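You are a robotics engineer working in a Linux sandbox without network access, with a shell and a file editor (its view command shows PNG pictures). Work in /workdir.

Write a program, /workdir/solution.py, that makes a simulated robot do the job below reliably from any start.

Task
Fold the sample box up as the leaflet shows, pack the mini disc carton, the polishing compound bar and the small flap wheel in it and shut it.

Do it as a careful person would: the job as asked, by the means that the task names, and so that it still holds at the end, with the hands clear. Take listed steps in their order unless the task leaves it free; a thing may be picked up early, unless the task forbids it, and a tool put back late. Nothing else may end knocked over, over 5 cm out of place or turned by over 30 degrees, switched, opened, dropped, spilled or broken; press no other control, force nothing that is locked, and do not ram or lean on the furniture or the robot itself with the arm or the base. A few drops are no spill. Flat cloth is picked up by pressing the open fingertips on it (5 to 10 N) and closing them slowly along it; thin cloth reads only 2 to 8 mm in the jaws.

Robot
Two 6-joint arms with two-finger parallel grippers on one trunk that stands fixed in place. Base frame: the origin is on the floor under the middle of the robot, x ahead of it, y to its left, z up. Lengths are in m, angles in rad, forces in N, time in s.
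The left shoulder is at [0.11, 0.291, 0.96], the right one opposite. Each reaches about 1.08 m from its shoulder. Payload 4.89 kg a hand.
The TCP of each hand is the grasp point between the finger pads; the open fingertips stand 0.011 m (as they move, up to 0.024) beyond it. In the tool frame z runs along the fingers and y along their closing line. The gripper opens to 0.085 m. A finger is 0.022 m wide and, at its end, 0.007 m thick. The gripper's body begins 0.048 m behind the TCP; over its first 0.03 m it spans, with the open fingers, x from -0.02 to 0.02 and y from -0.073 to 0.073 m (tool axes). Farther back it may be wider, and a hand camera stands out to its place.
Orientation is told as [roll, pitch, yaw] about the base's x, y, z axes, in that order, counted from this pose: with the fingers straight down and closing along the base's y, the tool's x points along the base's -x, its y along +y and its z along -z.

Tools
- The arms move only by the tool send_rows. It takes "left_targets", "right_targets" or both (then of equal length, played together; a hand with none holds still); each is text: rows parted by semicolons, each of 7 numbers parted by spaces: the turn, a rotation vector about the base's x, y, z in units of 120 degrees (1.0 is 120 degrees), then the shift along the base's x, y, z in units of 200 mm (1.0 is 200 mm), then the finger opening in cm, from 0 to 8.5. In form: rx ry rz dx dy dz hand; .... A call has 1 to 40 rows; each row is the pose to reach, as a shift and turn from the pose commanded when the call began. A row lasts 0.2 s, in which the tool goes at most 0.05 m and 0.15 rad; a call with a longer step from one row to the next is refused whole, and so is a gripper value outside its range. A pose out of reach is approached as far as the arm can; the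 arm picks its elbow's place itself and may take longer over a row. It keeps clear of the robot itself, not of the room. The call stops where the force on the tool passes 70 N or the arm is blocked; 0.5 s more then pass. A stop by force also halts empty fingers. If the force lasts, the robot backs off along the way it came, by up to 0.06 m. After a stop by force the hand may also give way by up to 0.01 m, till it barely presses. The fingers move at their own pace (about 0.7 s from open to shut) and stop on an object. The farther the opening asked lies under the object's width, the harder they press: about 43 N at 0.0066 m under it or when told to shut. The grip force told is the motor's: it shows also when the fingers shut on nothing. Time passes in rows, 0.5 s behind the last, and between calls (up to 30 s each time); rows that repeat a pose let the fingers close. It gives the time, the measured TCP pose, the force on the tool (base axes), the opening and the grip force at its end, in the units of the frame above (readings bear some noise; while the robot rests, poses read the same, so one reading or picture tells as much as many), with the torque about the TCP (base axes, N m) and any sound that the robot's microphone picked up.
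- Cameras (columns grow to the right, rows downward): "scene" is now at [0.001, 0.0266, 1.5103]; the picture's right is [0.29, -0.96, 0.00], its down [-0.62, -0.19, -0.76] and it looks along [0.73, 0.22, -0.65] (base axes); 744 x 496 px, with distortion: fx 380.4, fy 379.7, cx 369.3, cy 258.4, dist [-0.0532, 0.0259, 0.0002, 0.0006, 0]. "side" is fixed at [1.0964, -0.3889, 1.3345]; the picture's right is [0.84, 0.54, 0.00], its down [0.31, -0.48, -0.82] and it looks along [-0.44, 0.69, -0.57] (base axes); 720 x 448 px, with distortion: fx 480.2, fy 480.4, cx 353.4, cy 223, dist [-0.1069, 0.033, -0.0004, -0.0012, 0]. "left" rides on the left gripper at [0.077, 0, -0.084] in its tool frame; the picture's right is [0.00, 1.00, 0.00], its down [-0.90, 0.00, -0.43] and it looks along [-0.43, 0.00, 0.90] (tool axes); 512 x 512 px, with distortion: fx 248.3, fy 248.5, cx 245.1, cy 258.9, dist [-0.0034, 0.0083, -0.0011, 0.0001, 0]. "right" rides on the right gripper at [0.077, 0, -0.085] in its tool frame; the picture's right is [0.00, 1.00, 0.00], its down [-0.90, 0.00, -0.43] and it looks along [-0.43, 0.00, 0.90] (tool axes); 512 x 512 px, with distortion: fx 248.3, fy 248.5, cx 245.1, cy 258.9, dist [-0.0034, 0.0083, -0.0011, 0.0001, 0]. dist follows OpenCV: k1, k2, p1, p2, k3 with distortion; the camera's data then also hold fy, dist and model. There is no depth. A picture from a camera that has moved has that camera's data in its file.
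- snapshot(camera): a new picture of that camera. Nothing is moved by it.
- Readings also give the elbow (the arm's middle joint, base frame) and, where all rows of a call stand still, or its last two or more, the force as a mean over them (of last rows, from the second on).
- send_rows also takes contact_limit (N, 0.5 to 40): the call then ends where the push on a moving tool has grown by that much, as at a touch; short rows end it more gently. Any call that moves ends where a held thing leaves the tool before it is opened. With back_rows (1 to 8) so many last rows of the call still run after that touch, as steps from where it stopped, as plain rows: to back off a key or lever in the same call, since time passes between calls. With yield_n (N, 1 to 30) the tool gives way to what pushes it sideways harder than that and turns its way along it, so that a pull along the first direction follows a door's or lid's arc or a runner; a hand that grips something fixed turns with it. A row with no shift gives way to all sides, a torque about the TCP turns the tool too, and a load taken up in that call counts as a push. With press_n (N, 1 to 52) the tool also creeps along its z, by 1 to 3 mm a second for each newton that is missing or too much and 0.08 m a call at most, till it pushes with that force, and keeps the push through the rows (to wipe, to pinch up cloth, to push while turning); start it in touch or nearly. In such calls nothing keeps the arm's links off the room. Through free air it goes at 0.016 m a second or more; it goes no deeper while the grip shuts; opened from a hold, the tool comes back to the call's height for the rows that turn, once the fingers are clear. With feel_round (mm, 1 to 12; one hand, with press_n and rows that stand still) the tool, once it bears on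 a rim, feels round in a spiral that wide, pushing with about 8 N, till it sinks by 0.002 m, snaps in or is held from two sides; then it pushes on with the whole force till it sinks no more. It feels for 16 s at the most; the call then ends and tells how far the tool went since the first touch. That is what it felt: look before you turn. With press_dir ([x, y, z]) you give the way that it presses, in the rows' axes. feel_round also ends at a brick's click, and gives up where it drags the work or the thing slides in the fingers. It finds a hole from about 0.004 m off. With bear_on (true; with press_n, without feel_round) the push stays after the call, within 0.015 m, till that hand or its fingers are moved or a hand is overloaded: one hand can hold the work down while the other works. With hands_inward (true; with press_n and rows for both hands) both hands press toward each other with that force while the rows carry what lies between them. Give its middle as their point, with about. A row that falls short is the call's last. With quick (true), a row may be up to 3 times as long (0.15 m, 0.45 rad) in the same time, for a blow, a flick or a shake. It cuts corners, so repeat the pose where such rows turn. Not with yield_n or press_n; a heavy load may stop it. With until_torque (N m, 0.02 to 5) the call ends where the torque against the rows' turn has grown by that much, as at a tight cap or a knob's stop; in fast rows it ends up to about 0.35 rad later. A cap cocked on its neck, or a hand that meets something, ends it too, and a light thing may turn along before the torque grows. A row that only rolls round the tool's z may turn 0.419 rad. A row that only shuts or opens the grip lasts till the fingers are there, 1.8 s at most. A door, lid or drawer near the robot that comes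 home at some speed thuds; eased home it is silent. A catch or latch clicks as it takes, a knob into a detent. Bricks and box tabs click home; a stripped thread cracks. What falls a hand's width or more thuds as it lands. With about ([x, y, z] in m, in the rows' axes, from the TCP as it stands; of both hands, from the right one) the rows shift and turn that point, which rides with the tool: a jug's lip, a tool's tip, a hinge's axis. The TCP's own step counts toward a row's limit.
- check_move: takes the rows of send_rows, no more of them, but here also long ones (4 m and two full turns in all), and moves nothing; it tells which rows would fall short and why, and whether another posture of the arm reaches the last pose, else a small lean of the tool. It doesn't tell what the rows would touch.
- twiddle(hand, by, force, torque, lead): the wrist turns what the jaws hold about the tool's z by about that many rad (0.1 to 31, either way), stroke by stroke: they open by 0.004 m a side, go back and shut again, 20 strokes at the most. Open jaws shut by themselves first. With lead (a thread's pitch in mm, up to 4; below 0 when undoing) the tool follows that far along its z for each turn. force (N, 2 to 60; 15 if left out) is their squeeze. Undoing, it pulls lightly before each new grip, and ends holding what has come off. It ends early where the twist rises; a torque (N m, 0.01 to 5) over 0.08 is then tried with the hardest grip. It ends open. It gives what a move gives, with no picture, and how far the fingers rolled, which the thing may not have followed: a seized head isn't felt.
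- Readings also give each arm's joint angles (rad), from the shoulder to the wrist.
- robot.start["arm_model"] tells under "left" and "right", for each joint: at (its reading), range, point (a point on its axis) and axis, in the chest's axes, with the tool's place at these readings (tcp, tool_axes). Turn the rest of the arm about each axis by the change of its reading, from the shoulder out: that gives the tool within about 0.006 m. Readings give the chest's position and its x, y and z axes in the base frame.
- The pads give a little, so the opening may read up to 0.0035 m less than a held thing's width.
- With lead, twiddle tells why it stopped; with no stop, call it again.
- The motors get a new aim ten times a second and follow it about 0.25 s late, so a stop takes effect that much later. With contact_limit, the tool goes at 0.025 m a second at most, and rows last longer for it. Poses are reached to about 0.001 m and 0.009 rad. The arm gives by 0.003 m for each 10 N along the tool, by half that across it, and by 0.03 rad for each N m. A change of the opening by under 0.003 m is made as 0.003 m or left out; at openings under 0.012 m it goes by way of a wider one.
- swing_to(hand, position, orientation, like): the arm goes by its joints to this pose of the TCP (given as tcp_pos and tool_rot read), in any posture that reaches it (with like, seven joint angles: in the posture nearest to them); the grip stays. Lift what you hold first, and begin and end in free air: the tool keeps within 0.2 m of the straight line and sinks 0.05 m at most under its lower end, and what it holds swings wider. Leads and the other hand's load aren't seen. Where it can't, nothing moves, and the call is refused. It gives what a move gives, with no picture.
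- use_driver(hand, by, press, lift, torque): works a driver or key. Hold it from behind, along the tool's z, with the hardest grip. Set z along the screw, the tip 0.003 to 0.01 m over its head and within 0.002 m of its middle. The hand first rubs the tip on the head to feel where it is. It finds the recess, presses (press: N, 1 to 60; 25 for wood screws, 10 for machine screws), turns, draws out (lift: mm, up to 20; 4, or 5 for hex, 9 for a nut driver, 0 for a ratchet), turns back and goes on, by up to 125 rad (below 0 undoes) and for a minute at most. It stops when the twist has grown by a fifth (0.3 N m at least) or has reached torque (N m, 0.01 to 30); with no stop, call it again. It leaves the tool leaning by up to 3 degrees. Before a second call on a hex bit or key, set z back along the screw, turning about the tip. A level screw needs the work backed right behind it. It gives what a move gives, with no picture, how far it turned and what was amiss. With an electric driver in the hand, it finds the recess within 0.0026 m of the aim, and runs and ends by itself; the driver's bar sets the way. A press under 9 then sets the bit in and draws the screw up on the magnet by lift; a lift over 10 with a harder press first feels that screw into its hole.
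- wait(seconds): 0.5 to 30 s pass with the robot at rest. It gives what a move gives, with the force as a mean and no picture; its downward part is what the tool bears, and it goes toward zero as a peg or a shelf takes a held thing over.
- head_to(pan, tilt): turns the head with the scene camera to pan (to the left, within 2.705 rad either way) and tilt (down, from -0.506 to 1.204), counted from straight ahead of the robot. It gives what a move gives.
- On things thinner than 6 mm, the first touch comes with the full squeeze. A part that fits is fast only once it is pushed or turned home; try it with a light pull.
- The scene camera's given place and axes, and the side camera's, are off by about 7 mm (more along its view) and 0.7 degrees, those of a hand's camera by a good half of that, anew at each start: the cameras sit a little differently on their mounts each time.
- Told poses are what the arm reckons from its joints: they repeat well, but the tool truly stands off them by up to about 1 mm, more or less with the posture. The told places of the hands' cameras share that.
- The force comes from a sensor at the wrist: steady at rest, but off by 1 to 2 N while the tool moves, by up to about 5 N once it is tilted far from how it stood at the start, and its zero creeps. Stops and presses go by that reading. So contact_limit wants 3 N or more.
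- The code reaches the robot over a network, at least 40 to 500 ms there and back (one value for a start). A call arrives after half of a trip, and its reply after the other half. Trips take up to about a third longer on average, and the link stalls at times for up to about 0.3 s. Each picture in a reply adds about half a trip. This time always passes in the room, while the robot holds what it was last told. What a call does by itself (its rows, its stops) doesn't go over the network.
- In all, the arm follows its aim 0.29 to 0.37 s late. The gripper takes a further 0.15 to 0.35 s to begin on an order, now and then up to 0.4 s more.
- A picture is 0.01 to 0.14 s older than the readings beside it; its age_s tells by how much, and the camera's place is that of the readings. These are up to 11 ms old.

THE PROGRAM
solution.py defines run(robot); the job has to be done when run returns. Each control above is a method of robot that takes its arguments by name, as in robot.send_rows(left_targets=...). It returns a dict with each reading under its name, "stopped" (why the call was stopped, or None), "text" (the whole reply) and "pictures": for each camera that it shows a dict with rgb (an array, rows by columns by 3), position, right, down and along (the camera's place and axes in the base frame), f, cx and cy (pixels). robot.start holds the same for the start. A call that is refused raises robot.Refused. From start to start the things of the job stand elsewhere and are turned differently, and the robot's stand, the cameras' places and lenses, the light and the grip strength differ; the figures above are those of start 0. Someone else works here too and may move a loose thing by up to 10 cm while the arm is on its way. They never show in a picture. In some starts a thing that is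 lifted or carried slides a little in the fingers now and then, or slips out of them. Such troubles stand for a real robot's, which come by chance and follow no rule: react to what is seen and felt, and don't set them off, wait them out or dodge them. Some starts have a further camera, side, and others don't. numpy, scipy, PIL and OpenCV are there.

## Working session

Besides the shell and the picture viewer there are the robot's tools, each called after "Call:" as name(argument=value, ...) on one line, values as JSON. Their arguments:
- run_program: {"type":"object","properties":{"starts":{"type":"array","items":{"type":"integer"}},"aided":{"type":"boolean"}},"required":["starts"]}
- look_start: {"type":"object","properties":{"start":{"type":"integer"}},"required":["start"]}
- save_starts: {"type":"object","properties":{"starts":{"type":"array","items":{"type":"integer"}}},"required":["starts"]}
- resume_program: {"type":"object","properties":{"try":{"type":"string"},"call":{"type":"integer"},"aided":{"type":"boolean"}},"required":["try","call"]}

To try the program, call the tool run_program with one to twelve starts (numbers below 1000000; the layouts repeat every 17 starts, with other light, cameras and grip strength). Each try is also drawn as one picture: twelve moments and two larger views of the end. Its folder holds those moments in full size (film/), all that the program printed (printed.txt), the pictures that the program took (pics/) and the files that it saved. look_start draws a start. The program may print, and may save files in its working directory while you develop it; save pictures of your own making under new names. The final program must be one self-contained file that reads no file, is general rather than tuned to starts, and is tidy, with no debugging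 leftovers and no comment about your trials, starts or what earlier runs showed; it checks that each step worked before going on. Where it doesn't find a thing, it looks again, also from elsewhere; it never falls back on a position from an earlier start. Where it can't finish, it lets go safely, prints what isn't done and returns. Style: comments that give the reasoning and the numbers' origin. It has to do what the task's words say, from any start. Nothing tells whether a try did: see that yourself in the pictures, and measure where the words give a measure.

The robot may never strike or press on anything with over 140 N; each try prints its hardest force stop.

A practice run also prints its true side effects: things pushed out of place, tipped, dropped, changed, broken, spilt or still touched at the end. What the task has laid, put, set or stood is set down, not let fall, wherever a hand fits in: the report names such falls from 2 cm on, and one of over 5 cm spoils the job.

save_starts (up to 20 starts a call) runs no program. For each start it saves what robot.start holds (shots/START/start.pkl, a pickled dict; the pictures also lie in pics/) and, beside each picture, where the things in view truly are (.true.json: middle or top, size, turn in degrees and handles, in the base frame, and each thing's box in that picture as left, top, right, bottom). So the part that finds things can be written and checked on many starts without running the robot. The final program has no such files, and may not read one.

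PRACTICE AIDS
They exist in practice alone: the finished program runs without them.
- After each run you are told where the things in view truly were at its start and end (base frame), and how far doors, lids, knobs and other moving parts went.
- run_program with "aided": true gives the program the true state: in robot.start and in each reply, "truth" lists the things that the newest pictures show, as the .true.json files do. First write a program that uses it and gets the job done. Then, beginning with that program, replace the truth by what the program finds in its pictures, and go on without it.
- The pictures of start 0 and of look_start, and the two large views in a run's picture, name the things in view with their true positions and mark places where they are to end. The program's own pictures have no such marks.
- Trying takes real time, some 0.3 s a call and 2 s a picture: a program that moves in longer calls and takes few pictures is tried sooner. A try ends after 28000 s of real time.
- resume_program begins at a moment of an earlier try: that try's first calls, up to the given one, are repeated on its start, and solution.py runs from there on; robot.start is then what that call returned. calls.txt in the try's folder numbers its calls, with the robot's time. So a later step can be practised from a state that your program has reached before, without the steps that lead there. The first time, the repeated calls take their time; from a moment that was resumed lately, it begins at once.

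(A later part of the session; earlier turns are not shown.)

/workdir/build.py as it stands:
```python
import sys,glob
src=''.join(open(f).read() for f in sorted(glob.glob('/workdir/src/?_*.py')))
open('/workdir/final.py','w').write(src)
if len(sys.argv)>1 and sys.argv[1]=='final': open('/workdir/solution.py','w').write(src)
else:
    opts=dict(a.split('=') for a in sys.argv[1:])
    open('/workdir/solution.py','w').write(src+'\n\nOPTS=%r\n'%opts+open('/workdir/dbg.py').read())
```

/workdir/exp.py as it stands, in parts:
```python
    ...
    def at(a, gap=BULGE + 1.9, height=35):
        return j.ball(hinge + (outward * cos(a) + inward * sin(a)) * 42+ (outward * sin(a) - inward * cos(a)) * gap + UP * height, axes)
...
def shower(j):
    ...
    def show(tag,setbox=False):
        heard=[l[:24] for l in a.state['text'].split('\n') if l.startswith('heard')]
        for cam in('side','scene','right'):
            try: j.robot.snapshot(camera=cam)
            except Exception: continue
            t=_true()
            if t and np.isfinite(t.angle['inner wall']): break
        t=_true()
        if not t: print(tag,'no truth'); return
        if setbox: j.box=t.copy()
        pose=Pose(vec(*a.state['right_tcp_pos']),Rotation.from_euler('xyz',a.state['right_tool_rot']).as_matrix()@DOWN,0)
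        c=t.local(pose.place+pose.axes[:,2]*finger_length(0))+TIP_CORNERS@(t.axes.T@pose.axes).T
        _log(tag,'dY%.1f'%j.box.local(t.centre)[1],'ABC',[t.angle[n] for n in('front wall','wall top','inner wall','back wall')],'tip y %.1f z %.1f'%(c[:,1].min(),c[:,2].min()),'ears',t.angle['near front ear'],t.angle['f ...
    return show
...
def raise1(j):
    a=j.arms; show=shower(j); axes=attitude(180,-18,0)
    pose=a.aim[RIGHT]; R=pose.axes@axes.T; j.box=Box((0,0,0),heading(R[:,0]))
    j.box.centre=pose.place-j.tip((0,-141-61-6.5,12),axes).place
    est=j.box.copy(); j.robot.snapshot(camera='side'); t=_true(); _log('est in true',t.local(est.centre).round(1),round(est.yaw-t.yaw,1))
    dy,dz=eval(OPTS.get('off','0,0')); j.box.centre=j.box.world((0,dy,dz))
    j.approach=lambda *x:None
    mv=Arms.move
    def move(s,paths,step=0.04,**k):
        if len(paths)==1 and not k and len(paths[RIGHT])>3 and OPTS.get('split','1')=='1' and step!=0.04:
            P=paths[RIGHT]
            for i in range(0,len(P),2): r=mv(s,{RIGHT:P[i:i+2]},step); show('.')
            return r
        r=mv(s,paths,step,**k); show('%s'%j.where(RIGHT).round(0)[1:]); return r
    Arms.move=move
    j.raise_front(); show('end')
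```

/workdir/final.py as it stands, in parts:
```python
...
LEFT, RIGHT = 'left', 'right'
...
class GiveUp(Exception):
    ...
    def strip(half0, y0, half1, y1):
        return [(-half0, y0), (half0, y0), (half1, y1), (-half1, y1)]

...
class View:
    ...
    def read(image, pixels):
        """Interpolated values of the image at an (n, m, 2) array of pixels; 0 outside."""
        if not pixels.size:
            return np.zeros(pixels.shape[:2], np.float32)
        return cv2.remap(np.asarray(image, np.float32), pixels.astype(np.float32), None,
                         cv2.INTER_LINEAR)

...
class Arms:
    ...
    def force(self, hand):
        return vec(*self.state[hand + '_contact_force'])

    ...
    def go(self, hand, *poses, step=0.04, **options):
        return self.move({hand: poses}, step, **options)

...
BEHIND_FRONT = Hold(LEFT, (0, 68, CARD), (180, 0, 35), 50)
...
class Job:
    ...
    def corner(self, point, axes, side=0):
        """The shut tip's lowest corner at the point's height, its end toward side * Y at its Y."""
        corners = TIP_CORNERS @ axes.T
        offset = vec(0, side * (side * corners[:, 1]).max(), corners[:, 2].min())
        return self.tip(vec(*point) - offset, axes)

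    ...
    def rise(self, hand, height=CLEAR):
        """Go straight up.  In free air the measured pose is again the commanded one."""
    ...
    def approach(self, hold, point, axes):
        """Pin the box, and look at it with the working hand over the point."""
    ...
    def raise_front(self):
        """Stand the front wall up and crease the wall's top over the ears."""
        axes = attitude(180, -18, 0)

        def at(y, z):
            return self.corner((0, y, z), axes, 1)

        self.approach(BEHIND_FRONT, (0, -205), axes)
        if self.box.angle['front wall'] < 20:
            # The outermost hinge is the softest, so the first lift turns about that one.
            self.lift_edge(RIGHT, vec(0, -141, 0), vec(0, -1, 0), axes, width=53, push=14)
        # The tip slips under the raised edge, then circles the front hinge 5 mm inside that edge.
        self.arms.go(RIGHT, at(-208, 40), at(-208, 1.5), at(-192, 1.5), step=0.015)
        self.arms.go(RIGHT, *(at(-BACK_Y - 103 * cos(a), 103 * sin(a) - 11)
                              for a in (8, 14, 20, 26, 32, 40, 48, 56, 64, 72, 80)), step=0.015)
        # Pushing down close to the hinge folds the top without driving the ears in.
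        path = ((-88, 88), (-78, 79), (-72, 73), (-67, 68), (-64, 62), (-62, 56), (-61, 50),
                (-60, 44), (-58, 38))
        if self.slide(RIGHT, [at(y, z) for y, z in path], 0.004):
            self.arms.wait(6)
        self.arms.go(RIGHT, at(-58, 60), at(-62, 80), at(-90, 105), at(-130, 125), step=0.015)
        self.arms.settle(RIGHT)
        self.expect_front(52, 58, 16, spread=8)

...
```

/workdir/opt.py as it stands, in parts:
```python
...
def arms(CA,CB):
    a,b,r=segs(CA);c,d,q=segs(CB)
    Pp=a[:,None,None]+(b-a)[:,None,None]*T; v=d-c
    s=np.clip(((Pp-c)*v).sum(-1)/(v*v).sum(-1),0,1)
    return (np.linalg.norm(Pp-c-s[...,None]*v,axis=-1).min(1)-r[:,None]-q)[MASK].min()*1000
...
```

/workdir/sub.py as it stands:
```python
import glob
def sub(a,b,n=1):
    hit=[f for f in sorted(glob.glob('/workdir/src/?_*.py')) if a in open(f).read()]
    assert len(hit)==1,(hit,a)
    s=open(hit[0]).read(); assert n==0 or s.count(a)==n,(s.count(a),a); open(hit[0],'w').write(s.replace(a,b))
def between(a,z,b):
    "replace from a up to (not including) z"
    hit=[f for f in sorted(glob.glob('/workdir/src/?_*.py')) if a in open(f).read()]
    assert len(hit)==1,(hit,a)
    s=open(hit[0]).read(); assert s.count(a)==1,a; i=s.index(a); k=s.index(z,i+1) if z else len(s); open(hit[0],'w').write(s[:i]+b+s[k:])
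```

```bash
cd /workdir; for d in runs/061_start* runs/060_start* runs/063*; do [ -f $d/log.txt ] || continue; echo "== $d"; python3 - $d <<'E'
import sys,re
st={}
for l in open(sys.argv[1]+'/log.txt'):
    if '|' in l:
        for k,v in re.findall(r'(\w+)=(-?\d+)',l.split('|')[-1]): st[k]=int(v)
    if 'STEP 4' in l: on=1; print(' before',{k:st.get(k) for k in('ns','fs','nfe','ffe')},end='')
    if 'dwell' in l and st.get('B',0)>20 and 'done' not in st:
        st['done']=1; print(' dwell',l.split('dwell')[1].split('|')[0].strip()[:70],{k:st.get(k) for k in('A','B','C','ns','fs')})
    if 'measure' in l and ('near side' in l or 'far side' in l): print(' ',l.split('measure')[1].split('err')[0].strip(),st.get('ns'),st.get('fs'),end=';')
E
done
```

```text
== runs/061_start10
  right near side -> 91.5 94 None;  left far side -> 93 94 94; before {'ns': 86, 'fs': 85, 'nfe': 89, 'ffe': 86} dwell [[-5.0, 1.0, 49.0], [0.0, 1.0, 8.0]] err [0.2, 0.4, -0.5] -0.3 y-0.8 {'A': 90, 'B': 98, 'C': 28, 'ns': 90, 'fs': 90}
== runs/061_start11
  right near side -> 91.5 93 None;  left far side -> 91.5 93 93; before {'ns': 85, 'fs': 85, 'nfe': 89, 'ffe': 87} dwell [[-5.0, 2.0, 50.0], [0.0, -0.0, 10.0]] err [-2.5, -0.3, -0.9] 0.6 y0.3 {'A': 90, 'B': 98, 'C': 28, 'ns': 90, 'fs': 90}
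== runs/061_start12
  right near side -> 91.5 93 None;  left far side -> 91.5 93 93; before {'ns': 84, 'fs': 84, 'nfe': 89, 'ffe': 86} dwell [[-5.0, -1.0, 48.0], [1.0, 2.0, 9.0]] err [-3.0, -0.7, -1.0] 0.4 y-1.3 {'A': 89, 'B': 98, 'C': 33, 'ns': 90, 'fs': 90}
== runs/061_start14
  right near side -> 93 94 None;  left far side -> 91.5 94 93; before {'ns': 85, 'fs': 85, 'nfe': 88, 'ffe': 86} dwell [[-8.0, 2.0, 49.0], [2.0, 2.0, 10.0]] err [-1.6, -0.4, -1.5] -0.0 y0.2 {'A': 90, 'B': 98, 'C': 31, 'ns': 90, 'fs': 90}
== runs/061_start15
  right near side -> 93 94 None;  left far side -> 91.5 94 93; before {'ns': 86, 'fs': 84, 'nfe': 88, 'ffe': 86} dwell [[-4.0, 0.0, 48.0], [0.0, 1.0, 13.0]] err [-2.3, -2.0, -1.1] 0.3 y-0.2 {'A': 90, 'B': 99, 'C': 29, 'ns': 91, 'fs': 91}
== runs/061_start16
  right near side -> 91.5 94 None;  left far side -> 91.5 94 93; before {'ns': 87, 'fs': 85, 'nfe': 88, 'ffe': 88} dwell [[-4.0, 1.0, 48.0], [-0.0, 1.0, 10.0]] err [-0.5, -2.0, -0.5] -0.6 y1. {'A': 90, 'B': 98, 'C': 31, 'ns': 90, 'fs': 90}
== runs/061_start19
  right near side -> 93 94 None;  left far side -> 90 94 92; before {'ns': 85, 'fs': 84, 'nfe': 88, 'ffe': 89} dwell [[-3.0, -1.0, 48.0], [-0.0, 2.0, 12.0]] err [-1.7, -1.7, -1.0] 0.6 y-0 {'A': 90, 'B': 98, 'C': 31, 'ns': 90, 'fs': 90}
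== runs/061_start30
  right near side -> 93 94 None;  left far side -> 91.5 94 93; before {'ns': 85, 'fs': 85, 'nfe': 88, 'ffe': 87} dwell [[-8.0, -2.0, 47.0], [-0.0, 1.0, 12.0]] err [-0.4, -2.3, -0.8] -0.2 y- {'A': 90, 'B': 99, 'C': 29, 'ns': 91, 'fs': 91}
== runs/061_start4
  right near side -> 93 93 None;  left far side -> 91.5 93 92; before {'ns': 85, 'fs': 84, 'nfe': 88, 'ffe': 89} dwell [[-3.0, -0.0, 49.0], [0.0, 3.0, 11.0]] err [-0.8, -2.8, -0.8] 0.2 y0.2 {'A': 90, 'B': 98, 'C': 32, 'ns': 90, 'fs': 90}
== runs/061_start5
  right near side -> 93 94 None;  left far side -> 90 94 92; before {'ns': 85, 'fs': 84, 'nfe': 88, 'ffe': 88} dwell [[-3.0, -1.0, 49.0], [1.0, 1.0, 12.0]] err [-0.9, -2.5, -1.0] -0.3 y0. {'A': 90, 'B': 99, 'C': 28, 'ns': 91, 'fs': 90}
== runs/061_start8
  right near side -> 93 94 None;  left far side -> 91.5 94 92; before {'ns': 86, 'fs': 84, 'nfe': 88, 'ffe': 88} dwell [[-5.0, -1.0, 48.0], [-0.0, 2.0, 13.0]] err [-0.3, -0.9, -1.3] 0.0 y0. {'A': 90, 'B': 98, 'C': 31, 'ns': 90, 'fs': 90}
== runs/061_start9
  right near side -> 93 94 None;  left far side -> 91.5 94 92; before {'ns': 85, 'fs': 85, 'nfe': 88, 'ffe': 88} dwell [[-5.0, -0.0, 48.0], [0.0, 2.0, 11.0]] err [-2.0, -1.6, -1.4] -0.2 y0. {'A': 90, 'B': 98, 'C': 32, 'ns': 90, 'fs': 90}
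== runs/060_start10
== runs/063_start30
 dwell [[-5.0, -13.0, 49.0], [-1.0, -0.0, -1.0]] err [-2.0, 3.0, -0.8] 0.5 y- {'A': 90, 'B': 80, 'C': 99, 'ns': 91, 'fs': 90}
```

```bash
cd /workdir; sed -n '/STEP 2/,/STEP 5/p' runs/061_start4/log.txt | cut -c1-220; grep -n wait runs/064_start106/calls.txt | head -30
```

```text
#74 182s == STEP 2 fold_sides
#76 186s look left ->   err [1.4, 0.0, -0.8] 0.1 y0.8 |  
#78 192s touch left -> 0.0001391  err [1.4, 0.0, -0.8] 0.1 y0.8 |  
#79 195s hold l(52, 0) ->  z-0.9 err [1.0, 0.0, -0.8] 0.1 y0.8 |  
#81 200s look right ->   err [-0.9, 1.2, -0.8] 0.3 y0.8 |  
#86 212s lift_edge right 51.5 12 5 ->   err [-4.9, 0.9, -0.8] 0.1 y1.0 | ns=20 
#89 228s   dwell [[4.0, -1.0, 35.0], [-8.0, 1.0, 6.0]] err [-6.5, 0.4, -0.8] 0.3 y0.8 | ns=158 nfe=-68 nbe=-68
#91 233s overfold right 51.5 15 167 ->   err [-6.5, 0.4, -0.8] 0.3 y0.8 | ns=93 nfe=-38 nbe=-38 
#93 235s measure right near side -> 93  err [-0.6, 2.0, -0.8] -0.1 y0.8 |  
#98 248s look right ->   err [2.7, 0.6, -0.8] 0.1 y0.5 |  
#100 254s touch right -> 3.439e-05  err [2.7, 0.6, -0.8] 0.2 y0.5 |  
#101 257s hold r(-26, -5) ->  z-1.2 err [2.3, 0.4, -0.8] 0.0 y0.6 |  
#103 261s look left ->   err [1.6, 1.8, -0.8] -0.1 y0.5 |  
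#108 274s lift_edge left 51.5 16 2 ->   err [1.8, 1.4, -0.8] -0.4 y0.8 | fs=22 
#111 290s   dwell [[8.0, 0.0, 6.0], [-8.0, -3.0, 35.0]] err [2.8, 0.7, -0.8] -0.6 y1.0 | fs=156 ffe=-63 fbe=-63
#113 295s overfold left 51.5 15 162 ->   err [2.5, 0.6, -0.8] -0.5 y0.9 | fs=92 ffe=-34 fbe=-34 
#115 297s measure left far side -> 91.5  err [1.6, 0.5, -0.8] -0.2 y1.0 |  
#116 302s == STEP 3 fold_ears
#119 306s look right ->   err [2.4, -0.0, -0.8] -0.0 y1.0 |  
#121 311s touch right -> 0.0006099  err [2.2, -0.1, -0.8] -0.2 y1.1 |  
#122 315s hold r(-24, -5) ->  z-0.4 err [2.0, -0.0, -0.8] -0.0 y1.0 |  
#124 318s look left ->   err [2.5, 1.0, -0.8] 0.1 y0.8 |  
#127 337s   dwell [[-1.0, -0.0, 0.0], [-3.0, -2.0, 24.0]] err [2.3, 0.6, -0.8] 0.1 y0.8 | fs=88 fbe=149
#131 344s measure left far back ear -45 -> 88.5  err [2.7, 0.7, -0.8] 0.1 y0.8 | fs=86 fbe=88 
#133 349s look left ->   err [1.6, 0.7, -0.8] 0.0 y0.8 |  
#136 368s   dwell [[-1.0, -1.0, 0.0], [-3.0, -2.0, 24.0]] err [1.6, 0.2, -0.8] 0.0 y0.8 | fs=84 ffe=149
#140 374s measure left far front ear -45 -> 90  err [3.2, 0.8, -0.8] -0.2 y0.8 | ffe=89 
#144 384s look right ->   err [1.4, 0.3, -0.8] 0.0 y0.8 |  
#146 390s touch right -> -0.0006721  err [1.4, 0.2, -0.8] 0.1 y0.8 |  
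#147 394s hold r(-10, -55) ->  z-2.2 err [1.4, -0.4, -0.8] 0.1 y0.8 |  
#149 397s look left ->   err [-0.3, -0.1, -0.8] 0.1 y0.8 |  
#152 416s   dwell [[0.0, 0.0, -0.0], [-1.0, -2.0, 25.0]] err [-1.1, 0.3, -0.8] 0.4 y0.5 | ns=87 nbe=152
#156 422s measure left near back ear -45 -> 90  err [0.3, 0.4, -0.8] 0.1 y0.5 | nbe=91 
#160 432s look left ->   err [0.7, 0.7, -0.8] -0.2 y0.5 |  
#162 438s touch left -> -0.0005662  err [0.6, 0.7, -0.8] -0.2 y0.4 |  
#163 441s hold l(0, 32) ->  z-2.0 err [0.5, 0.7, -0.8] -0.2 y0.5 |  
#165 443s look right ->   err [-0.2, 0.8, -0.8] 0.0 y0.4 |  
#168 462s   dwell [[-6.0, -1.0, 34.0], [1.0, 0.0, -0.0]] err [-0.7, 0.8, -0.8] 0.1 y0.3 | ns=85 nfe=149
#172 470s measure right near front ear -45 -> 87  err [0.5, 0.9, -0.8] -0.0 y0.5 | nfe=88 
#172 470s == STEP 4 fold_front
#175 475s look left ->   err [0.9, 0.6, -0.8] -0.2 y0.3 |  
#177 481s touch left -> -0.0007148  err [0.9, 0.6, -0.8] -0.2 y0.3 |  
#178 484s hold l(0, 68) ->  z-2.2 err [0.6, 0.6, -0.8] -0.2 y0.4 |  
#180 487s look right ->   err [1.2, -1.2, -0.8] 0.1 y0.2 |  
#185 499s lift_edge right 53 14 ->   err [-0.5, -2.9, -0.8] -0.1 y0.5 | B=3 C=15 
#193 522s   dwell [[-3.0, -0.0, 49.0], [0.0, 3.0, 11.0]] err [-0.8, -2.8, -0.8] 0.2 y0.2 | A=90 B=98 C=32 ns=90 fs=90
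#194 525s raise_front ->   err [-0.8, -2.8, -0.8] 0.2 y0.2 | A=51 B=57 C=18 
#195 525s measure right front wall -> 54  err [1.3, -2.8, -0.8] 0.5 y0.2 |  
#197 531s look right ->   err [1.4, -2.8, -0.8] 0.1 y0.2 |  
#209 559s tuck_front 0 ->   err [1.9, 2.0, -0.8] 0.5 y-0.2 | A=90 B=80 C=100 
#210 559s measure right front wall -> 88.5  err [3.6, 0.8, -0.8] 0.1 y-0.2 |  
#212 566s heard: click, click
#215 571s touch right 0.006 -> 0.0004739  err [3.6, -0.2, -0.8] 0.1 y-0.2 |  
#219 582s == STEP 5 fold_wings
63:63 137.8 s wait
85:85 190.2 s wait
101:101 230.2 s wait
110:110 257.0 s wait
126:126 297.3 s wait
142:142 338.6 s wait
167:167 386.4 s wait
205:205 469.6 s wait
246:246 559.0 s wait
260:260 592.1 s wait
```

```bash
cd /workdir; python3 - <<'E'
from sub import *
sub('''        self.approach(BEHIND_FRONT, (0, -205), axes)
        if self.box.angle['front wall'] < 20:
''','''        self.approach(BEHIND_FRONT, (0, -205), axes)
        if self.box.angle['front wall'] < 20:
            # Folding the ears leaves the sides leaning out, and so the ears' ends in the way of
            # the wall's top.  Pressed down to their proper 50 mm, they stay there.
            self.arms.go(RIGHT, *(self.corner((x, -84, z), axes) for x in (72, -55)
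                                  for z in (85, 49.5, 49.5, 85)), at(-195, 85), step=0.02)
''')
s=open('exp.py').read()
s=s.replace("j.approach=lambda *x:None","j.approach=lambda *x:j.rise(RIGHT)")
s=s.replace("'ears',t.angle['near front ear'],t.angle['far front ear'],'F',np.round(a.force(RIGHT)@t.axes)[1:]","'ears',t.angle['near front ear'],t.angle['far front ear'],'sides',t.angle['near side'],t.angle['far side'],'F',np.round(a.force(RIGHT)@t.axes)[1:]")
open('exp.py','w').write(s)
E
python3 build.py exp=raise1 off=0,0
```

```text
(no output)
```

Call:
resume_program(try="064_start106", call=155, aided=true)

```text
start 106: the program ran to its end; ended at 409 s after 53 calls; force stops 0; side effects: sample box is still touched; picture: runs/072_start106/film.png
truly, at the start (base frame, m): sample box middle [0.817, -0.115, 0.741], turned 14.0 degrees; mini disc carton middle [0.731, -0.478, 0.75], turned -128.0 degrees; sample box inside top [0.817, -0.113, 0.743], turned 14.0 degrees; polishing compound bar middle [0.805, -0.389, 0.75], turned -166.0 degrees; small flap wheel middle [1.003, -0.396, 0.75], turned -159.0 degrees; sample box left lid wing middle [0.661, 0.076, 0.741], turned to 0.0 degrees (shut 90.0, open 0.0); sample box left back ear middle [0.677, -0.034, 0.741], turned to 0.0 degrees (shut 90.0, open 0.0); sample box lid middle [0.765, 0.098, 0.741], turned to 0.0 degrees (shut 90.0, open 0.0); sample box back wall middle [0.791, -0.006, 0.741], turned to -0.0 degrees (shut 90.0, open 0.0); sample box lid flap middle [0.741, 0.197, 0.741], turned to 0.0 degrees (shut 90.0, open 0.0); sample box left side middle [0.703, -0.143, 0.741], turned to 0.0 degrees (shut 90.0, open 0.0); sample box right lid wing middle [0.868, 0.126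, 0.741], turned to 0.0 degrees (shut 90.0, open 0.0); sample box right back ear middle [0.904, 0.021, 0.741], turned to 0.0 degrees (shut 90.0, open 0.0); sample box left front ear middle [0.73, -0.252, 0.741], turned to -0.0 degrees (shut 90.0, open 0.0); sample box right side middle [0.931, -0.087, 0.741], turned to 0.0 degrees (shut 90.0, open 0.0); sample box front wall middle [0.844, -0.224, 0.741], turned to -0.0 degrees (shut 90.0, open 0.0)
truly, at the end (base frame, m): sample box middle [0.666, 0.126, 0.741], turned 1.0 degrees; mini disc carton middle [0.731, -0.478, 0.75], turned -128.0 degrees; sample box inside top [0.665, 0.127, 0.743], turned 1.0 degrees; polishing compound bar middle [0.805, -0.389, 0.75], turned -166.0 degrees; small flap wheel middle [1.003, -0.396, 0.75], turned -159.0 degrees; sample box back wall middle [0.663, 0.238, 0.742], turned to 0.6 degrees (shut 90.0, open 0.0); sample box right back ear middle [0.727, 0.211, 0.767], turned to 88.1 degrees (shut 90.0, open 0.0); sample box left back ear middle [0.601, 0.208, 0.767], turned to 88.8 degrees (shut 90.0, open 0.0); sample box inner wall middle [0.668, 0.024, 0.809], turned to 14.5 degrees (shut 90.0, open 0.0); sample box wall top middle [0.668, 0.009, 0.785], turned to 56.9 degrees (shut 90.0, open 0.0); sample box right side middle [0.758, 0.128, 0.767], turned to 88.7 degrees (shut 90.0, open 0.0); sample box left side middle [0.574, 0.123, 0.767], turned to 90.2 degrees (shut 90.0, open 0.0); sample box front wall middle [0.668, 0.023, 0.762], turned to 51.9 degrees (shut 90.0, open 0.0); sample box lid middle [0.661, 0.345, 0.742], turned to -0.7 degrees (shut 90.0, open 0.0); sample box left front ear middle [0.605, 0.04, 0.767], turned to 87.6 degrees (shut 90.0, open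 0.0); sample box right front ear middle [0.73, 0.043, 0.768], turned to 87.9 degrees (shut 90.0, open 0.0)
truly, parts that move: sample box left lid wing turns from 90 (shut) to 0 (open) degrees: 0 at the start, 0 to 0.6 on the way, 0.6 at the end; sample box left back ear turns from 90 (shut) to 0 (open) degrees: 0 at the start, 0 to 88.8 on the way, 88.8 at the end; sample box lid turns from 90 (shut) to 0 (open) degrees: 0 at the start, -0.7 to 0 on the way, -0.7 at the end; sample box back wall turns from 90 (shut) to 0 (open) degrees: -0 at the start, -0 to 0.6 on the way, 0.6 at the end; sample box lid flap turns from 90 (shut) to 0 (open) degrees: 0 at the start, 0 to 0 on the way, 0 at the end; sample box left side turns from 90 (shut) to 0 (open) degrees: 0 at the start, 0 to 90.4 on the way, 90.2 at the end; sample box right lid wing turns from 90 (shut) to 0 (open) degrees: 0 at the start, 0 to 0.3 on the way, 0.3 at the end; sample box right back ear turns from 90 (shut) to 0 (open) degrees: 0 at the start, 0 to 88.1 on the way, 88.1 at the end
```

```bash
cd /workdir; cat runs/072*/log.txt | cut -c1-200
```

```text
#1 0s est in true [ 0.7  0.7 -0.7] 0.1
#3 361s [-208.  140.] dY-0.6 ABC [nan, -0.0, -0.0, 0.5] tip y -214.6 z 136.1 ears nan 87.8 sides 83.7 81.0 F [-1. -0.]
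#5 364s . dY-0.7 ABC [0.0, -0.0, -0.0, 0.5] tip y -89.0 z 51.6 ears 87.6 88.6 sides 83.7 87.2 F [-1.  5.]
#7 365s . dY-0.7 ABC [0.0, -0.0, -0.0, 0.5] tip y -89.7 z 84.1 ears 87.6 87.6 sides 83.7 87.9 F [-0.  0.]
#9 368s . dY-0.7 ABC [0.0, -0.0, -0.0, 0.5] tip y -89.6 z 51.9 ears 87.2 87.6 sides 86.5 87.9 F [-1.  5.]
#11 369s . dY-0.7 ABC [-0.0, -0.0, -0.0, 0.6] tip y -89.5 z 83.9 ears 87.5 87.6 sides 84.4 87.9 F [-1.  0.]
#13 371s . dY-0.7 ABC [-0.0, -0.0, -0.0, 0.6] tip y -206.8 z 84.2 ears 87.5 87.6 sides 84.4 87.9 F [-0.  0.]
#15 372s [-208.   12.] dY-0.7 ABC [-0.0, -0.0, -0.0, 0.6] tip y -213.9 z 8.3 ears 87.5 87.6 sides 84.4 87.9 F [-1.  0.]
#17 375s [-208.    4.] dY-0.7 ABC [-0.0, -0.0, -0.0, 0.6] tip y -213.8 z -0.1 ears 87.5 87.6 sides 84.4 87.9 F [-1.  1.]
#19 377s [-208.    4.] dY-0.3 ABC [-0.0, -0.0, -0.0, 0.6] tip y -204.4 z -0.0 ears 87.5 87.6 sides 84.4 87.9 F [-14.   2.]
#21 379s [-178.   41.] dY-0.0 ABC [-0.1, 18.1, 34.1, 0.6] tip y -184.6 z 39.8 ears 87.5 87.6 sides 84.4 87.9 F [-12.   8.]
#23 380s [-212.   43.] dY-0.0 ABC [0.5, 3.7, 12.3, 0.6] tip y -214.9 z 38.5 ears 87.5 87.6 sides 84.4 87.9 F [-0.  0.]
#23 380s lift_edge right ->   err [0.0, 0.0, -0.7] 0.2 y1.2 | B=4 C=12 ns=84 nfe=88 nbe=89 fs=88 ffe=88 fbe=88 
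#25 383s [-198.    5.] dY0.2 ABC [-0.1, 4.3, 13.8, 0.6] tip y -210.2 z 1.3 ears 87.5 87.6 sides 84.4 87.9 F [-15.   4.]
#27 384s . dY0.3 ABC [-0.1, 10.3, 25.5, 0.6] tip y -203.6 z 15.5 ears 87.5 87.6 sides 84.4 87.9 F [-12.   5.]
#29 385s . dY0.5 ABC [7.2, 15.0, 29.8, 0.6] tip y -193.7 z 33.7 ears 87.5 87.6 sides 84.4 87.9 F [-5.  1.]
#31 386s . dY0.5 ABC [20.6, 16.3, 30.0, 0.6] tip y -179.1 z 53.7 ears 87.5 87.6 sides 84.4 87.9 F [-3.  0.]
#33 388s . dY0.5 ABC [37.5, 15.9, 29.3, 0.6] tip y -157.5 z 73.5 ears 87.5 87.6 sides 84.4 87.9 F [-3.  1.]
#35 389s . dY0.5 ABC [56.3, 13.9, 26.2, 0.6] tip y -132.2 z 86.4 ears 87.5 87.6 sides 84.4 87.9 F [-3.  0.]
#37 390s . dY0.5 ABC [65.6, 13.2, 25.1, 0.6] tip y -118.0 z 89.6 ears 87.5 87.6 sides 84.4 87.9 F [-2.  0.]
#39 392s [-84.  82.] dY0.5 ABC [87.2, 10.4, 22.0, 0.6] tip y -91.8 z 79.3 ears 89.2 89.3 sides 84.4 87.9 F [-3.  2.]
#41 394s [-73.  71.] dY0.5 ABC [90.6, 20.6, 30.4, 0.6] tip y -80.8 z 69.7 ears 91.3 91.1 sides 84.4 87.8 F [-5.  6.]
#43 396s [-68.  59.] dY0.5 ABC [90.2, 53.3, 31.6, 0.6] tip y -74.0 z 58.9 ears 93.9 89.7 sides 84.7 87.8 F [-0.  8.]
#45 398s [-66.  47.] dY0.5 ABC [90.5, 89.5, 27.3, 0.6] tip y -72.5 z 48.0 ears 93.6 90.0 sides 89.2 89.2 F [-1.  9.]
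#47 399s [-64.  41.] dY0.5 ABC [90.5, 97.9, 29.9, 0.6] tip y -69.8 z 42.2 ears 92.8 90.0 sides 90.4 90.0 F [ 1. 10.]
#48 406s   dwell [[-3.0, 3.0, 49.0], [1.0, 1.0, 9.0]] err [-0.5, -0.3, -0.7] 0.2 y1.3 | A=90 B=98 C=30 ns=90 nfe=90 fs=90 ffe=90
#50 407s . dY0.3 ABC [65.1, 66.0, 16.5, 0.6] tip y -75.1 z 79.4 ears 88.3 87.9 sides 90.2 88.7 F [-1. -1.]
#52 409s . dY0.3 ABC [51.9, 56.9, 14.5, 0.6] tip y -143.0 z 124.3 ears 87.6 87.9 sides 90.2 88.7 F [0. 1.]
#52 409s raise_front ->   err [-0.7, -0.3, -0.7] 0.1 y1.4 | A=52 B=57 C=14 nfe=88 ffe=88 
#53 409s end dY0.3 ABC [51.9, 56.9, 14.5, 0.6] tip y -143.0 z 124.3 ears 87.6 87.9 sides 90.2 88.7 F [0. 1.]
#53 409s END err [-0.7, -0.3, -0.7] 0.1 y1.4 | A=52 B=57 C=14 ns=90 nfe=88 nbe=89 fs=89 ffe=88 fbe=88
```

```bash
cd /workdir; python3 - <<'E'
from sub import *
sub('''            # the wall's top.  Pressed down to their proper 50 mm, they stay there.
            self.arms.go(RIGHT, *(self.corner((x, -84, z), axes) for x in (72, -55)
                                  for z in (85, 49.5, 49.5, 85)), at(-195, 85), step=0.02)
''','''            # the wall's top.  Pressed down to 50 mm (the arm gives by 3 more), they stay there.
            self.arms.go(RIGHT, *(self.corner((x, -84, z), axes) for x in (70, -49)
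                                  for z in (85, 47, 47, 85)), at(-195, 85), step=0.015)
''')
E
python3 build.py exp=raise1 off=2.5,0
```

```text
(no output)
```

Call:
resume_program(try="064_start106", call=155, aided=true)

```text
start 106: the program ran to its end; ended at 411 s after 53 calls; force stops 0; side effects: sample box is still touched; picture: runs/073_start106/film.png
truly, at the start (base frame, m): sample box middle [0.817, -0.115, 0.741], turned 14.0 degrees; mini disc carton middle [0.731, -0.478, 0.75], turned -128.0 degrees; sample box inside top [0.817, -0.113, 0.743], turned 14.0 degrees; polishing compound bar middle [0.805, -0.389, 0.75], turned -166.0 degrees; small flap wheel middle [1.003, -0.396, 0.75], turned -159.0 degrees; sample box left lid wing middle [0.661, 0.076, 0.741], turned to 0.0 degrees (shut 90.0, open 0.0); sample box left back ear middle [0.677, -0.034, 0.741], turned to 0.0 degrees (shut 90.0, open 0.0); sample box lid middle [0.765, 0.098, 0.741], turned to 0.0 degrees (shut 90.0, open 0.0); sample box back wall middle [0.791, -0.006, 0.741], turned to -0.0 degrees (shut 90.0, open 0.0); sample box lid flap middle [0.741, 0.197, 0.741], turned to 0.0 degrees (shut 90.0, open 0.0); sample box left side middle [0.703, -0.143, 0.741], turned to 0.0 degrees (shut 90.0, open 0.0); sample box right lid wing middle [0.868, 0.126, 0.741], turned to 0.0 degrees (shut 90.0, open 0.0); sample box right back ear middle [0.904, 0.021, 0.741], turned to 0.0 degrees (shut 90.0, open 0.0); sample box left front ear middle [0.73, -0.252, 0.741], turned to -0.0 degrees (shut 90.0, open 0.0); sample box right side middle [0.931, -0.087, 0.741], turned to 0.0 degrees (shut 90.0, open 0.0); sample box front wall middle [0.844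, -0.224, 0.741], turned to -0.0 degrees (shut 90.0, open 0.0)
truly, at the end (base frame, m): sample box middle [0.666, 0.126, 0.741], turned 2.0 degrees; mini disc carton middle [0.731, -0.478, 0.75], turned -128.0 degrees; sample box inside top [0.666, 0.128, 0.743], turned 2.0 degrees; polishing compound bar middle [0.805, -0.389, 0.75], turned -166.0 degrees; small flap wheel middle [1.003, -0.396, 0.75], turned -159.0 degrees; sample box back wall middle [0.663, 0.238, 0.742], turned to 0.6 degrees (shut 90.0, open 0.0); sample box right back ear middle [0.727, 0.212, 0.767], turned to 88.1 degrees (shut 90.0, open 0.0); sample box left back ear middle [0.601, 0.208, 0.767], turned to 88.8 degrees (shut 90.0, open 0.0); sample box inner wall middle [0.669, 0.024, 0.809], turned to 15.9 degrees (shut 90.0, open 0.0); sample box wall top middle [0.669, 0.009, 0.785], turned to 56.6 degrees (shut 90.0, open 0.0); sample box right side middle [0.758, 0.129, 0.767], turned to 88.7 degrees (shut 90.0, open 0.0); sample box left side middle [0.575, 0.123, 0.767], turned to 90.0 degrees (shut 90.0, open 0.0); sample box front wall middle [0.669, 0.024, 0.762], turned to 51.9 degrees (shut 90.0, open 0.0); sample box lid middle [0.66, 0.345, 0.742], turned to -0.6 degrees (shut 90.0, open 0.0); sample box left front ear middle [0.606, 0.04, 0.767], turned to 87.6 degrees (shut 90.0, open 0.0); sample box right front ear middle [0.731, 0.044, 0.768], turned to 87.9 degrees (shut 90.0, open 0.0)
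truly, parts that move: sample box left lid wing turns from 90 (shut) to 0 (open) degrees: 0 at the start, 0 to 0.6 on the way, 0.6 at the end; sample box left back ear turns from 90 (shut) to 0 (open) degrees: 0 at the start, 0 to 88.8 on the way, 88.8 at the end; sample box lid turns from 90 (shut) to 0 (open) degrees: 0 at the start, -0.6 to 0 on the way, -0.6 at the end; sample box back wall turns from 90 (shut) to 0 (open) degrees: -0 at the start, -0 to 0.6 on the way, 0.6 at the end; sample box lid flap turns from 90 (shut) to 0 (open) degrees: 0 at the start, 0 to 0 on the way, 0 at the end; sample box left side turns from 90 (shut) to 0 (open) degrees: 0 at the start, 0 to 91.9 on the way, 90 at the end; sample box right lid wing turns from 90 (shut) to 0 (open) degrees: 0 at the start, 0 to 0.3 on the way, 0.3 at the end; sample box right back ear turns from 90 (shut) to 0 (open) degrees: 0 at the start, 0 to 88.1 on the way, 88.1 at the end
```

```bash
cd /workdir; cat runs/073*/log.txt | cut -c1-200
```

```text
#1 0s est in true [ 0.7  0.7 -0.7] 0.1
#3 361s [-211.  140.] dY-3.1 ABC [nan, -0.0, -0.0, 0.5] tip y -214.4 z 136.4 ears nan 87.8 sides 83.7 81.0 F [-0. -1.]
#5 364s . dY-3.2 ABC [0.0, -0.0, -0.0, 0.5] tip y -87.0 z 48.6 ears 87.6 86.6 sides 83.7 91.3 F [-1.  6.]
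#7 366s . dY-3.2 ABC [0.0, -0.0, -0.0, 0.5] tip y -87.2 z 83.8 ears 87.6 86.2 sides 83.7 88.7 F [-1.  0.]
#9 369s . dY-3.2 ABC [0.0, -0.0, -0.0, 0.5] tip y -87.3 z 48.4 ears 85.5 86.2 sides 91.9 88.7 F [-0.  7.]
#11 371s . dY-3.2 ABC [0.0, -0.0, -0.0, 0.5] tip y -86.9 z 83.3 ears 85.1 86.2 sides 90.3 88.7 F [-1.  0.]
#13 373s . dY-3.2 ABC [0.0, -0.0, -0.0, 0.5] tip y -204.8 z 84.1 ears 85.1 86.2 sides 90.3 88.7 F [-0.  0.]
#15 375s [-208.   12.] dY-3.2 ABC [0.0, -0.0, -0.0, 0.5] tip y -211.5 z 7.6 ears 85.1 86.2 sides 90.3 88.6 F [-1.  1.]
#17 377s [-209.    4.] dY-3.2 ABC [0.0, -0.0, -0.0, 0.5] tip y -211.9 z -0.1 ears 85.1 86.2 sides 90.3 88.6 F [-0.  2.]
#19 379s [-209.    4.] dY-2.7 ABC [-0.0, -0.0, -0.0, 0.5] tip y -204.5 z 0.1 ears 85.1 86.2 sides 90.3 88.6 F [-13.   2.]
#21 381s [-180.   41.] dY-2.3 ABC [-0.1, 17.2, 35.2, 0.5] tip y -184.4 z 39.8 ears 85.1 86.2 sides 90.3 88.6 F [-12.   8.]
#23 382s [-212.   43.] dY-2.3 ABC [0.3, 3.2, 12.8, 0.5] tip y -211.9 z 38.1 ears 85.1 86.2 sides 90.3 88.6 F [-1.  0.]
#23 382s lift_edge right ->   err [-0.4, 2.3, -0.7] 0.1 y1.4 | B=3 C=13 ns=90 nfe=85 nbe=89 fs=89 ffe=86 fbe=88 
#25 384s [-198.    5.] dY-2.2 ABC [-0.1, 3.4, 15.3, 0.5] tip y -209.8 z 2.2 ears 85.1 86.2 sides 90.3 88.6 F [-20.   4.]
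#27 386s . dY-1.4 ABC [-0.2, 9.1, 26.9, 0.5] tip y -204.0 z 16.1 ears 85.1 86.2 sides 90.3 88.6 F [-16.   7.]
#29 387s . dY-1.4 ABC [6.0, 15.4, 32.9, 0.5] tip y -192.0 z 34.4 ears 85.1 86.2 sides 90.3 88.6 F [-5.  1.]
#31 388s . dY-1.4 ABC [19.3, 16.5, 33.1, 0.6] tip y -178.3 z 54.4 ears 85.1 86.2 sides 90.3 88.6 F [-3.  0.]
#33 389s . dY-1.4 ABC [38.2, 15.1, 30.2, 0.6] tip y -156.8 z 73.9 ears 85.3 86.2 sides 89.3 88.6 F [-3.  0.]
#35 391s . dY-1.4 ABC [57.5, 13.2, 27.1, 0.6] tip y -130.4 z 86.5 ears 86.7 86.7 sides 88.5 88.3 F [-2.  1.]
#37 392s . dY-1.4 ABC [66.6, 12.4, 25.9, 0.6] tip y -116.3 z 89.9 ears 87.5 87.4 sides 88.3 88.1 F [-3. -0.]
#39 394s [-84.  82.] dY-1.4 ABC [87.8, 10.1, 23.1, 0.6] tip y -90.1 z 79.3 ears 89.4 89.4 sides 88.3 88.0 F [-2.  2.]
#41 396s [-73.  71.] dY-1.4 ABC [90.5, 20.8, 32.3, 0.6] tip y -79.8 z 70.2 ears 90.1 90.1 sides 88.3 88.0 F [-5.  7.]
#43 398s [-68.  59.] dY-1.4 ABC [90.5, 51.5, 33.2, 0.6] tip y -73.0 z 58.9 ears 90.0 90.0 sides 88.3 88.0 F [-0.  8.]
#45 400s [-66.  47.] dY-1.4 ABC [90.5, 88.4, 29.0, 0.6] tip y -71.2 z 47.4 ears 90.0 90.0 sides 89.1 89.1 F [-0.  8.]
#47 401s [-64.  41.] dY-1.4 ABC [90.5, 97.0, 30.6, 0.6] tip y -68.7 z 41.7 ears 90.0 90.0 sides 90.0 90.0 F [0. 9.]
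#48 407s   dwell [[-3.0, 4.0, 48.0], [1.0, 0.0, 8.0]] err [-1.5, 1.7, -0.7] -0.3 y1.8 | A=90 B=98 C=31 nfe=90 ffe=90
#50 409s . dY-1.7 ABC [64.7, 65.7, 18.1, 0.6] tip y -73.5 z 79.5 ears 88.2 87.9 sides 90.0 88.7 F [-1.  0.]
#52 411s . dY-1.7 ABC [51.9, 56.6, 15.9, 0.6] tip y -141.6 z 124.7 ears 87.6 87.9 sides 90.0 88.7 F [-1.  0.]
#52 411s raise_front ->   err [-1.5, 1.7, -0.7] -0.3 y1.8 | A=52 B=57 C=16 nfe=88 ffe=88 
#53 411s end dY-1.7 ABC [51.9, 56.6, 15.9, 0.6] tip y -141.6 z 124.7 ears 87.6 87.9 sides 90.0 88.7 F [-1.  0.]
#53 411s END err [-1.5, 1.7, -0.7] -0.3 y1.8 | A=52 B=57 C=16 ns=90 nfe=88 nbe=89 fs=89 ffe=88 fbe=88
```

```bash
cd /workdir; for d in runs/061_start*; do echo $d $(sed -n '/STEP 4/,/STEP 5/p' $d/log.txt | grep -E "heard|tuck_front|touch right|STEP 5" | cut -c1-32 | tr '\n' ';'); done; grep -h heard runs/061_start*/log.txt | cut -d' ' -f3- | sort | uniq -c; cat runs/062*/log.txt runs/063*/log.txt | cut -c1-200 | head -40; ls runs/064_start106 runs/064_start106/pics | head -70
```

```text
runs/061_start10 #217 492s tuck_front 0 -> err ;#219 496s heard: click, click;#223 502s touch right 0.006 -> 0;#227 512s == STEP 5 fold_wings;
runs/061_start11 #183 413s tuck_front 0 -> err ;#186 418s heard: click, click;#189 422s touch right 0.006 -> 0;#193 431s == STEP 5 fold_wings;
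runs/061_start12 #183 427s tuck_front 0 -> err ;#186 432s heard: click, click;#189 436s touch right 0.006 -> 0;#193 446s == STEP 5 fold_wings;
runs/061_start14 #183 465s heard: click, click;#183 465s tuck_front 0 -> err ;#189 476s touch right 0.006 -> -;#193 486s == STEP 5 fold_wings;
runs/061_start15 #209 538s tuck_front 0 -> err ;#211 542s heard: click, click;#215 549s touch right 0.006 -> 0;#219 560s == STEP 5 fold_wings;
runs/061_start16 #209 484s tuck_front 0 -> err ;#212 489s heard: click, click;#215 494s touch right 0.006 -> -;#219 503s == STEP 5 fold_wings;
runs/061_start19 #188 483s tuck_front 0 -> err ;#191 489s heard: click, click;#194 494s touch right 0.006 -> 0;#198 504s == STEP 5 fold_wings;
runs/061_start30 #183 437s tuck_front 0 -> err ;#189 446s touch right 0.006 -> 0;#193 456s == STEP 5 fold_wings;
runs/061_start4 #209 559s tuck_front 0 -> err ;#212 566s heard: click, click;#215 571s touch right 0.006 -> 0;#219 582s == STEP 5 fold_wings;
runs/061_start5 #196 513s tuck_front 0 -> err ;#199 519s heard: click, click;#202 524s touch right 0.006 -> 0;#206 535s == STEP 5 fold_wings;
runs/061_start8 #212 506s tuck_front 0 -> err ;#215 512s heard: click, click;#215 512s touch right 0.006 -> 0;#219 522s == STEP 5 fold_wings;
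runs/061_start9 #196 450s tuck_front 0 -> err ;#199 455s heard: click, click;#202 459s touch right 0.006 -> 0;#206 469s == STEP 5 fold_wings;
     11 heard: click, click
#184 0s measure right front wall -> 88.5  err [1.0, -0.4, -0.8] -0.3 y-1.1 | A=90 B=80 C=99 ns=91 nfe=90 nbe=92 fs=90 ffe=90 fbe=88 
#185 439s ['stopped', 'text', 't', 'truth', 'pictures'] None 89.5 80.4 98.7 [-0.5 -0.4 -0.6]
#185 439s   dwell [[-5.0, -12.0, 49.0], [-0.0, -0.0, -1.0]] err [0.9, -0.9, -0.8] -0.5 y-1.0 | 
#186 440s ['stopped', 'text', 't', "right joints allow a turn about the tool's z of", 'truth', 'pictures'] None 89.5 80.4 98.7 [-0.3 -0.2  0. ]
#187 443s ['stopped', 'text', 't', "right joints allow a turn about the tool's z of", 'stopped in row 9 (right hand)', 'truth', 'pictures'] stopped in row 9 (right hand): the force on the to 89.5 80.4
#188 445s ['stopped', 'text', 't', "right joints allow a turn about the tool's z of", 'stopped in row 4 (right hand)', 'truth', 'pictures'] stopped in row 4 (right hand): the force on the to 89.5 80.4
#189 446s ['stopped', 'text', 't', "right joints allow a turn about the tool's z of", 'stopped in row 3 (right hand)', 'truth', 'pictures'] stopped in row 3 (right hand): the force on the to 89.5 80.4
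#190 447s ['stopped', 'text', 't', "right joints allow a turn about the tool's z of", 'stopped in row 3 (right hand)', 'truth', 'pictures'] stopped in row 3 (right hand): the force on the to 89.5 80.4
#190 447s touch right 0.006 -> 0.0002739  err [0.8, -1.4, -0.8] -0.4 y-1.0 |  
#191 450s ['stopped', 'text', 't', "right joints allow a turn about the tool's z of", 'truth', 'pictures'] None 90.5 89.6 89.5 [-4.5 -0.9 24.6]
#192 452s ['stopped', 'text', 't', 'truth', 'pictures'] None 90.5 89.7 89.5 [-4.5 -0.9 24.7]
#192 452s   dwell [[-5.0, -9.0, 48.0], [-4.0, -1.0, 25.0]] err [0.6, -1.5, -0.8] -0.5 y-0.9 | B=90 C=90
#193 453s ['stopped', 'text', 't', "right joints allow a turn about the tool's z of", 'truth', 'pictures'] None 89.4 89.8 89.4 [ 0.1 -0.4 -0.7]
#194 456s ['stopped', 'text', 't', "right joints allow a turn about the tool's z of", 'truth', 'pictures'] None 89.4 89.8 89.4 [ 0.1 -0.3 -0.5]
#195 462s ['stopped', 'text', 't', 'truth', 'pictures'] None 89.4 89.8 89.4 [ 0.1 -0.3 -0.4]
#195 462s   dwell [[-6.0, -8.0, 49.0], [0.0, -0.0, -0.0]] err [0.6, -2.2, -0.8] -0.5 y-0.9 | 
#195 462s END err [0.6, -2.2, -0.8] -0.5 y-0.9 | A=89 B=90 C=89 ns=91 nbe=92 fs=90 ffe=90 fbe=88
#183 0s start: nothing heard
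#184 438s heard: click, click
#184 438s   dwell [[-5.0, -13.0, 49.0], [-1.0, -0.0, -1.0]] err [-2.0, 3.0, -0.8] 0.5 y-1.0 | A=90 B=80 C=99 ns=91 nfe=90 nbe=92 fs=90 fbe=88
#184 438s [89.5, 80.4, 98.7]
#185 439s   dwell [[-5.0, -12.0, 49.0], [-0.0, -0.0, -1.0]] err [-2.0, 2.6, -0.8] 0.4 y-1.0 | 
#185 439s [89.5, 80.4, 98.7]
#186 440s   dwell [[-5.0, -12.0, 49.0], [-0.0, -0.0, -0.0]] err [-2.1, 2.3, -0.8] 0.5 y-1.0 | 
#186 440s [89.5, 80.4, 98.7]
#186 440s END err [-2.1, 2.3, -0.8] 0.5 y-1.0 | A=90 B=80 C=99 ns=91 nfe=90 nbe=92 fs=90 fbe=88
runs/064_start106:
calls.txt
film
film.png
pics
printed.txt
solution.py

runs/064_start106/pics:
000_left.json
000_left.png
000_right.json
000_right.png
000_scene.json
000_scene.png
000_side.json
000_side.png
001_scene.json
001_scene.png
005_left.json
005_left.png
007_left.json
007_left.png
025_left.json
025_left.png
028_left.json
028_left.png
042_left.json
042_left.png
046_left.json
046_left.png
049_left.json
049_left.png
052_left.json
052_left.png
056_right.json
056_right.png
058_right.json
058_right.png
061_right.json
061_right.png
065_left.json
065_left.png
071_right.json
071_right.png
086_right.json
086_right.png
093_right.json
093_right.png
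099_left.json
099_left.png
113_left.json
113_left.png
118_right.json
118_right.png
124_left.json
124_left.png
132_left.json
132_left.png
134_left.json
134_left.png
143_left.json
143_left.png
147_right.json
147_right.png
153_left.json
153_left.png
161_left.json
161_left.png
165_left.json
```

```bash
cd /workdir; sed -n '166,196p' runs/064_start106/calls.txt | tr '\n' ';'; cat runs/070*/log.txt | cut -c1-130
```

```text
166 379.8 s send_rows;167 386.4 s wait;168 389.1 s send_rows;169 389.1 s snapshot;170 393.5 s send_rows;171 393.6 s snapshot;172 395.5 s send_rows;173 398.2 s send_rows;174 400.5 s send_rows;175 402.6 s send_rows;176 404.5 s send_rows;177 406.1 s send_rows;178 407.6 s send_rows;179 409.1 s send_rows;180 410.6 s send_rows;181 413.6 s send_rows;182 414.7 s send_rows;183 416.0 s send_rows;184 416.1 s snapshot;185 418.9 s send_rows;186 421.6 s send_rows;187 424.4 s send_rows;188 425.7 s send_rows;189 427.2 s send_rows;190 431.0 s send_rows;191 432.9 s send_rows;192 433.0 s snapshot;193 435.3 s send_rows;194 437.7 s send_rows;195 440.4 s send_rows;196 445.0 s send_rows;#1 0s est in true [ 0.3 -0.6 -1.2] 0.2
#2 0s start dY0.6 ABC [50.6, 35.1, 43.1, 0.6] tip y -125.4 z 83.8 F [-1.  1.]
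#4 397s -110 72 dY0.6 ABC [51.6, 41.0, 50.0, 0.6] tip y -110.6 z 71.4 F [-1.  1.]
#6 399s -95 63 dY0.6 ABC [59.8, 47.7, 57.3, 0.6] tip y -96.4 z 62.1 F [-2.  2.]
#8 401s -82 57 dY0.6 ABC [72.1, 49.6, 58.7, 0.6] tip y -83.1 z 55.9 F [-1.  2.]
#10 403s -70 48 dY0.6 ABC [84.7, 56.4, 60.1, 0.6] tip y -71.0 z 48.7 F [-1.  4.]
#12 404s -60 37 dY0.6 ABC [86.5, 60.5, 68.3, 0.6] tip y -60.3 z 37.9 F [0. 3.]
#14 406s -54 27 dY0.6 ABC [86.7, 62.1, 74.1, 0.6] tip y -54.7 z 27.3 F [-0.  3.]
#16 407s -54 17 dY0.6 ABC [87.7, 64.6, 81.2, 0.6] tip y -54.7 z 16.6 F [0. 2.]
#18 408s -58 9 dY0.4 ABC [88.3, 64.6, 89.9, 0.6] tip y -58.1 z 8.3 F [2. 2.]
#20 410s -63 5 dY0.4 ABC [88.7, 64.6, 96.1, 0.6] tip y -63.1 z 4.2 F [3. 0.]
#22 411s -68 5 dY0.4 ABC [89.0, 64.6, 101.8, 0.6] tip y -67.8 z 2.8 F [3. 0.]
#24 412s -73 6 dY0.4 ABC [89.5, 64.8, 107.9, 0.7] tip y -72.8 z 3.8 F [ 3. -0.]
#26 414s -78 7 dY0.4 ABC [90.2, 65.1, 113.9, 0.7] tip y -78.2 z 5.1 F [2. 0.]
#28 415s -83 8 dY0.2 ABC [90.2, 65.0, 114.8, 0.9] tip y -78.9 z 5.9 F [13.  0.]
#30 416s -88 9 dY-1.6 ABC [90.2, 64.7, 115.1, 1.2] tip y -78.8 z 6.8 F [22. -5.]
#32 417s -92 9.5 dY-3.7 ABC [90.2, 64.2, 115.6, 1.2] tip y -79.0 z 6.8 F [28. -5.]
#34 418s -96 10 dY-6.2 ABC [90.2, 63.5, 116.2, 1.2] tip y -78.8 z 6.7 F [34. -6.]
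#36 421s -60 14 dY-5.4 ABC [87.4, 52.0, 96.5, 0.6] tip y -55.1 z 13.0 F [0. 1.]
#36 421s END err [0.3, 5.4, -1.2] 0.6 y1.0 | A=87 B=52 C=96 ns=88 nfe=89 nbe=89 fs=88 ffe=89 fbe=88
```

```bash
cd /workdir; python3 build.py exp=slide1 "path=((-150,55),(-135,50),(-122,51),(-112,53),(-102,53),(-92,51),(-86,48),(-86,48),(-78,50),(-70,46),(-60,37),(-54,27),(-54,17),(-58,9),(-63,5),(-68,5),(-73,6),(-78,7),(-83,8),(-88,9),(-92,9.5),(-96,10),(-60,14),(-50,80))"
```

```text
(no output)
```

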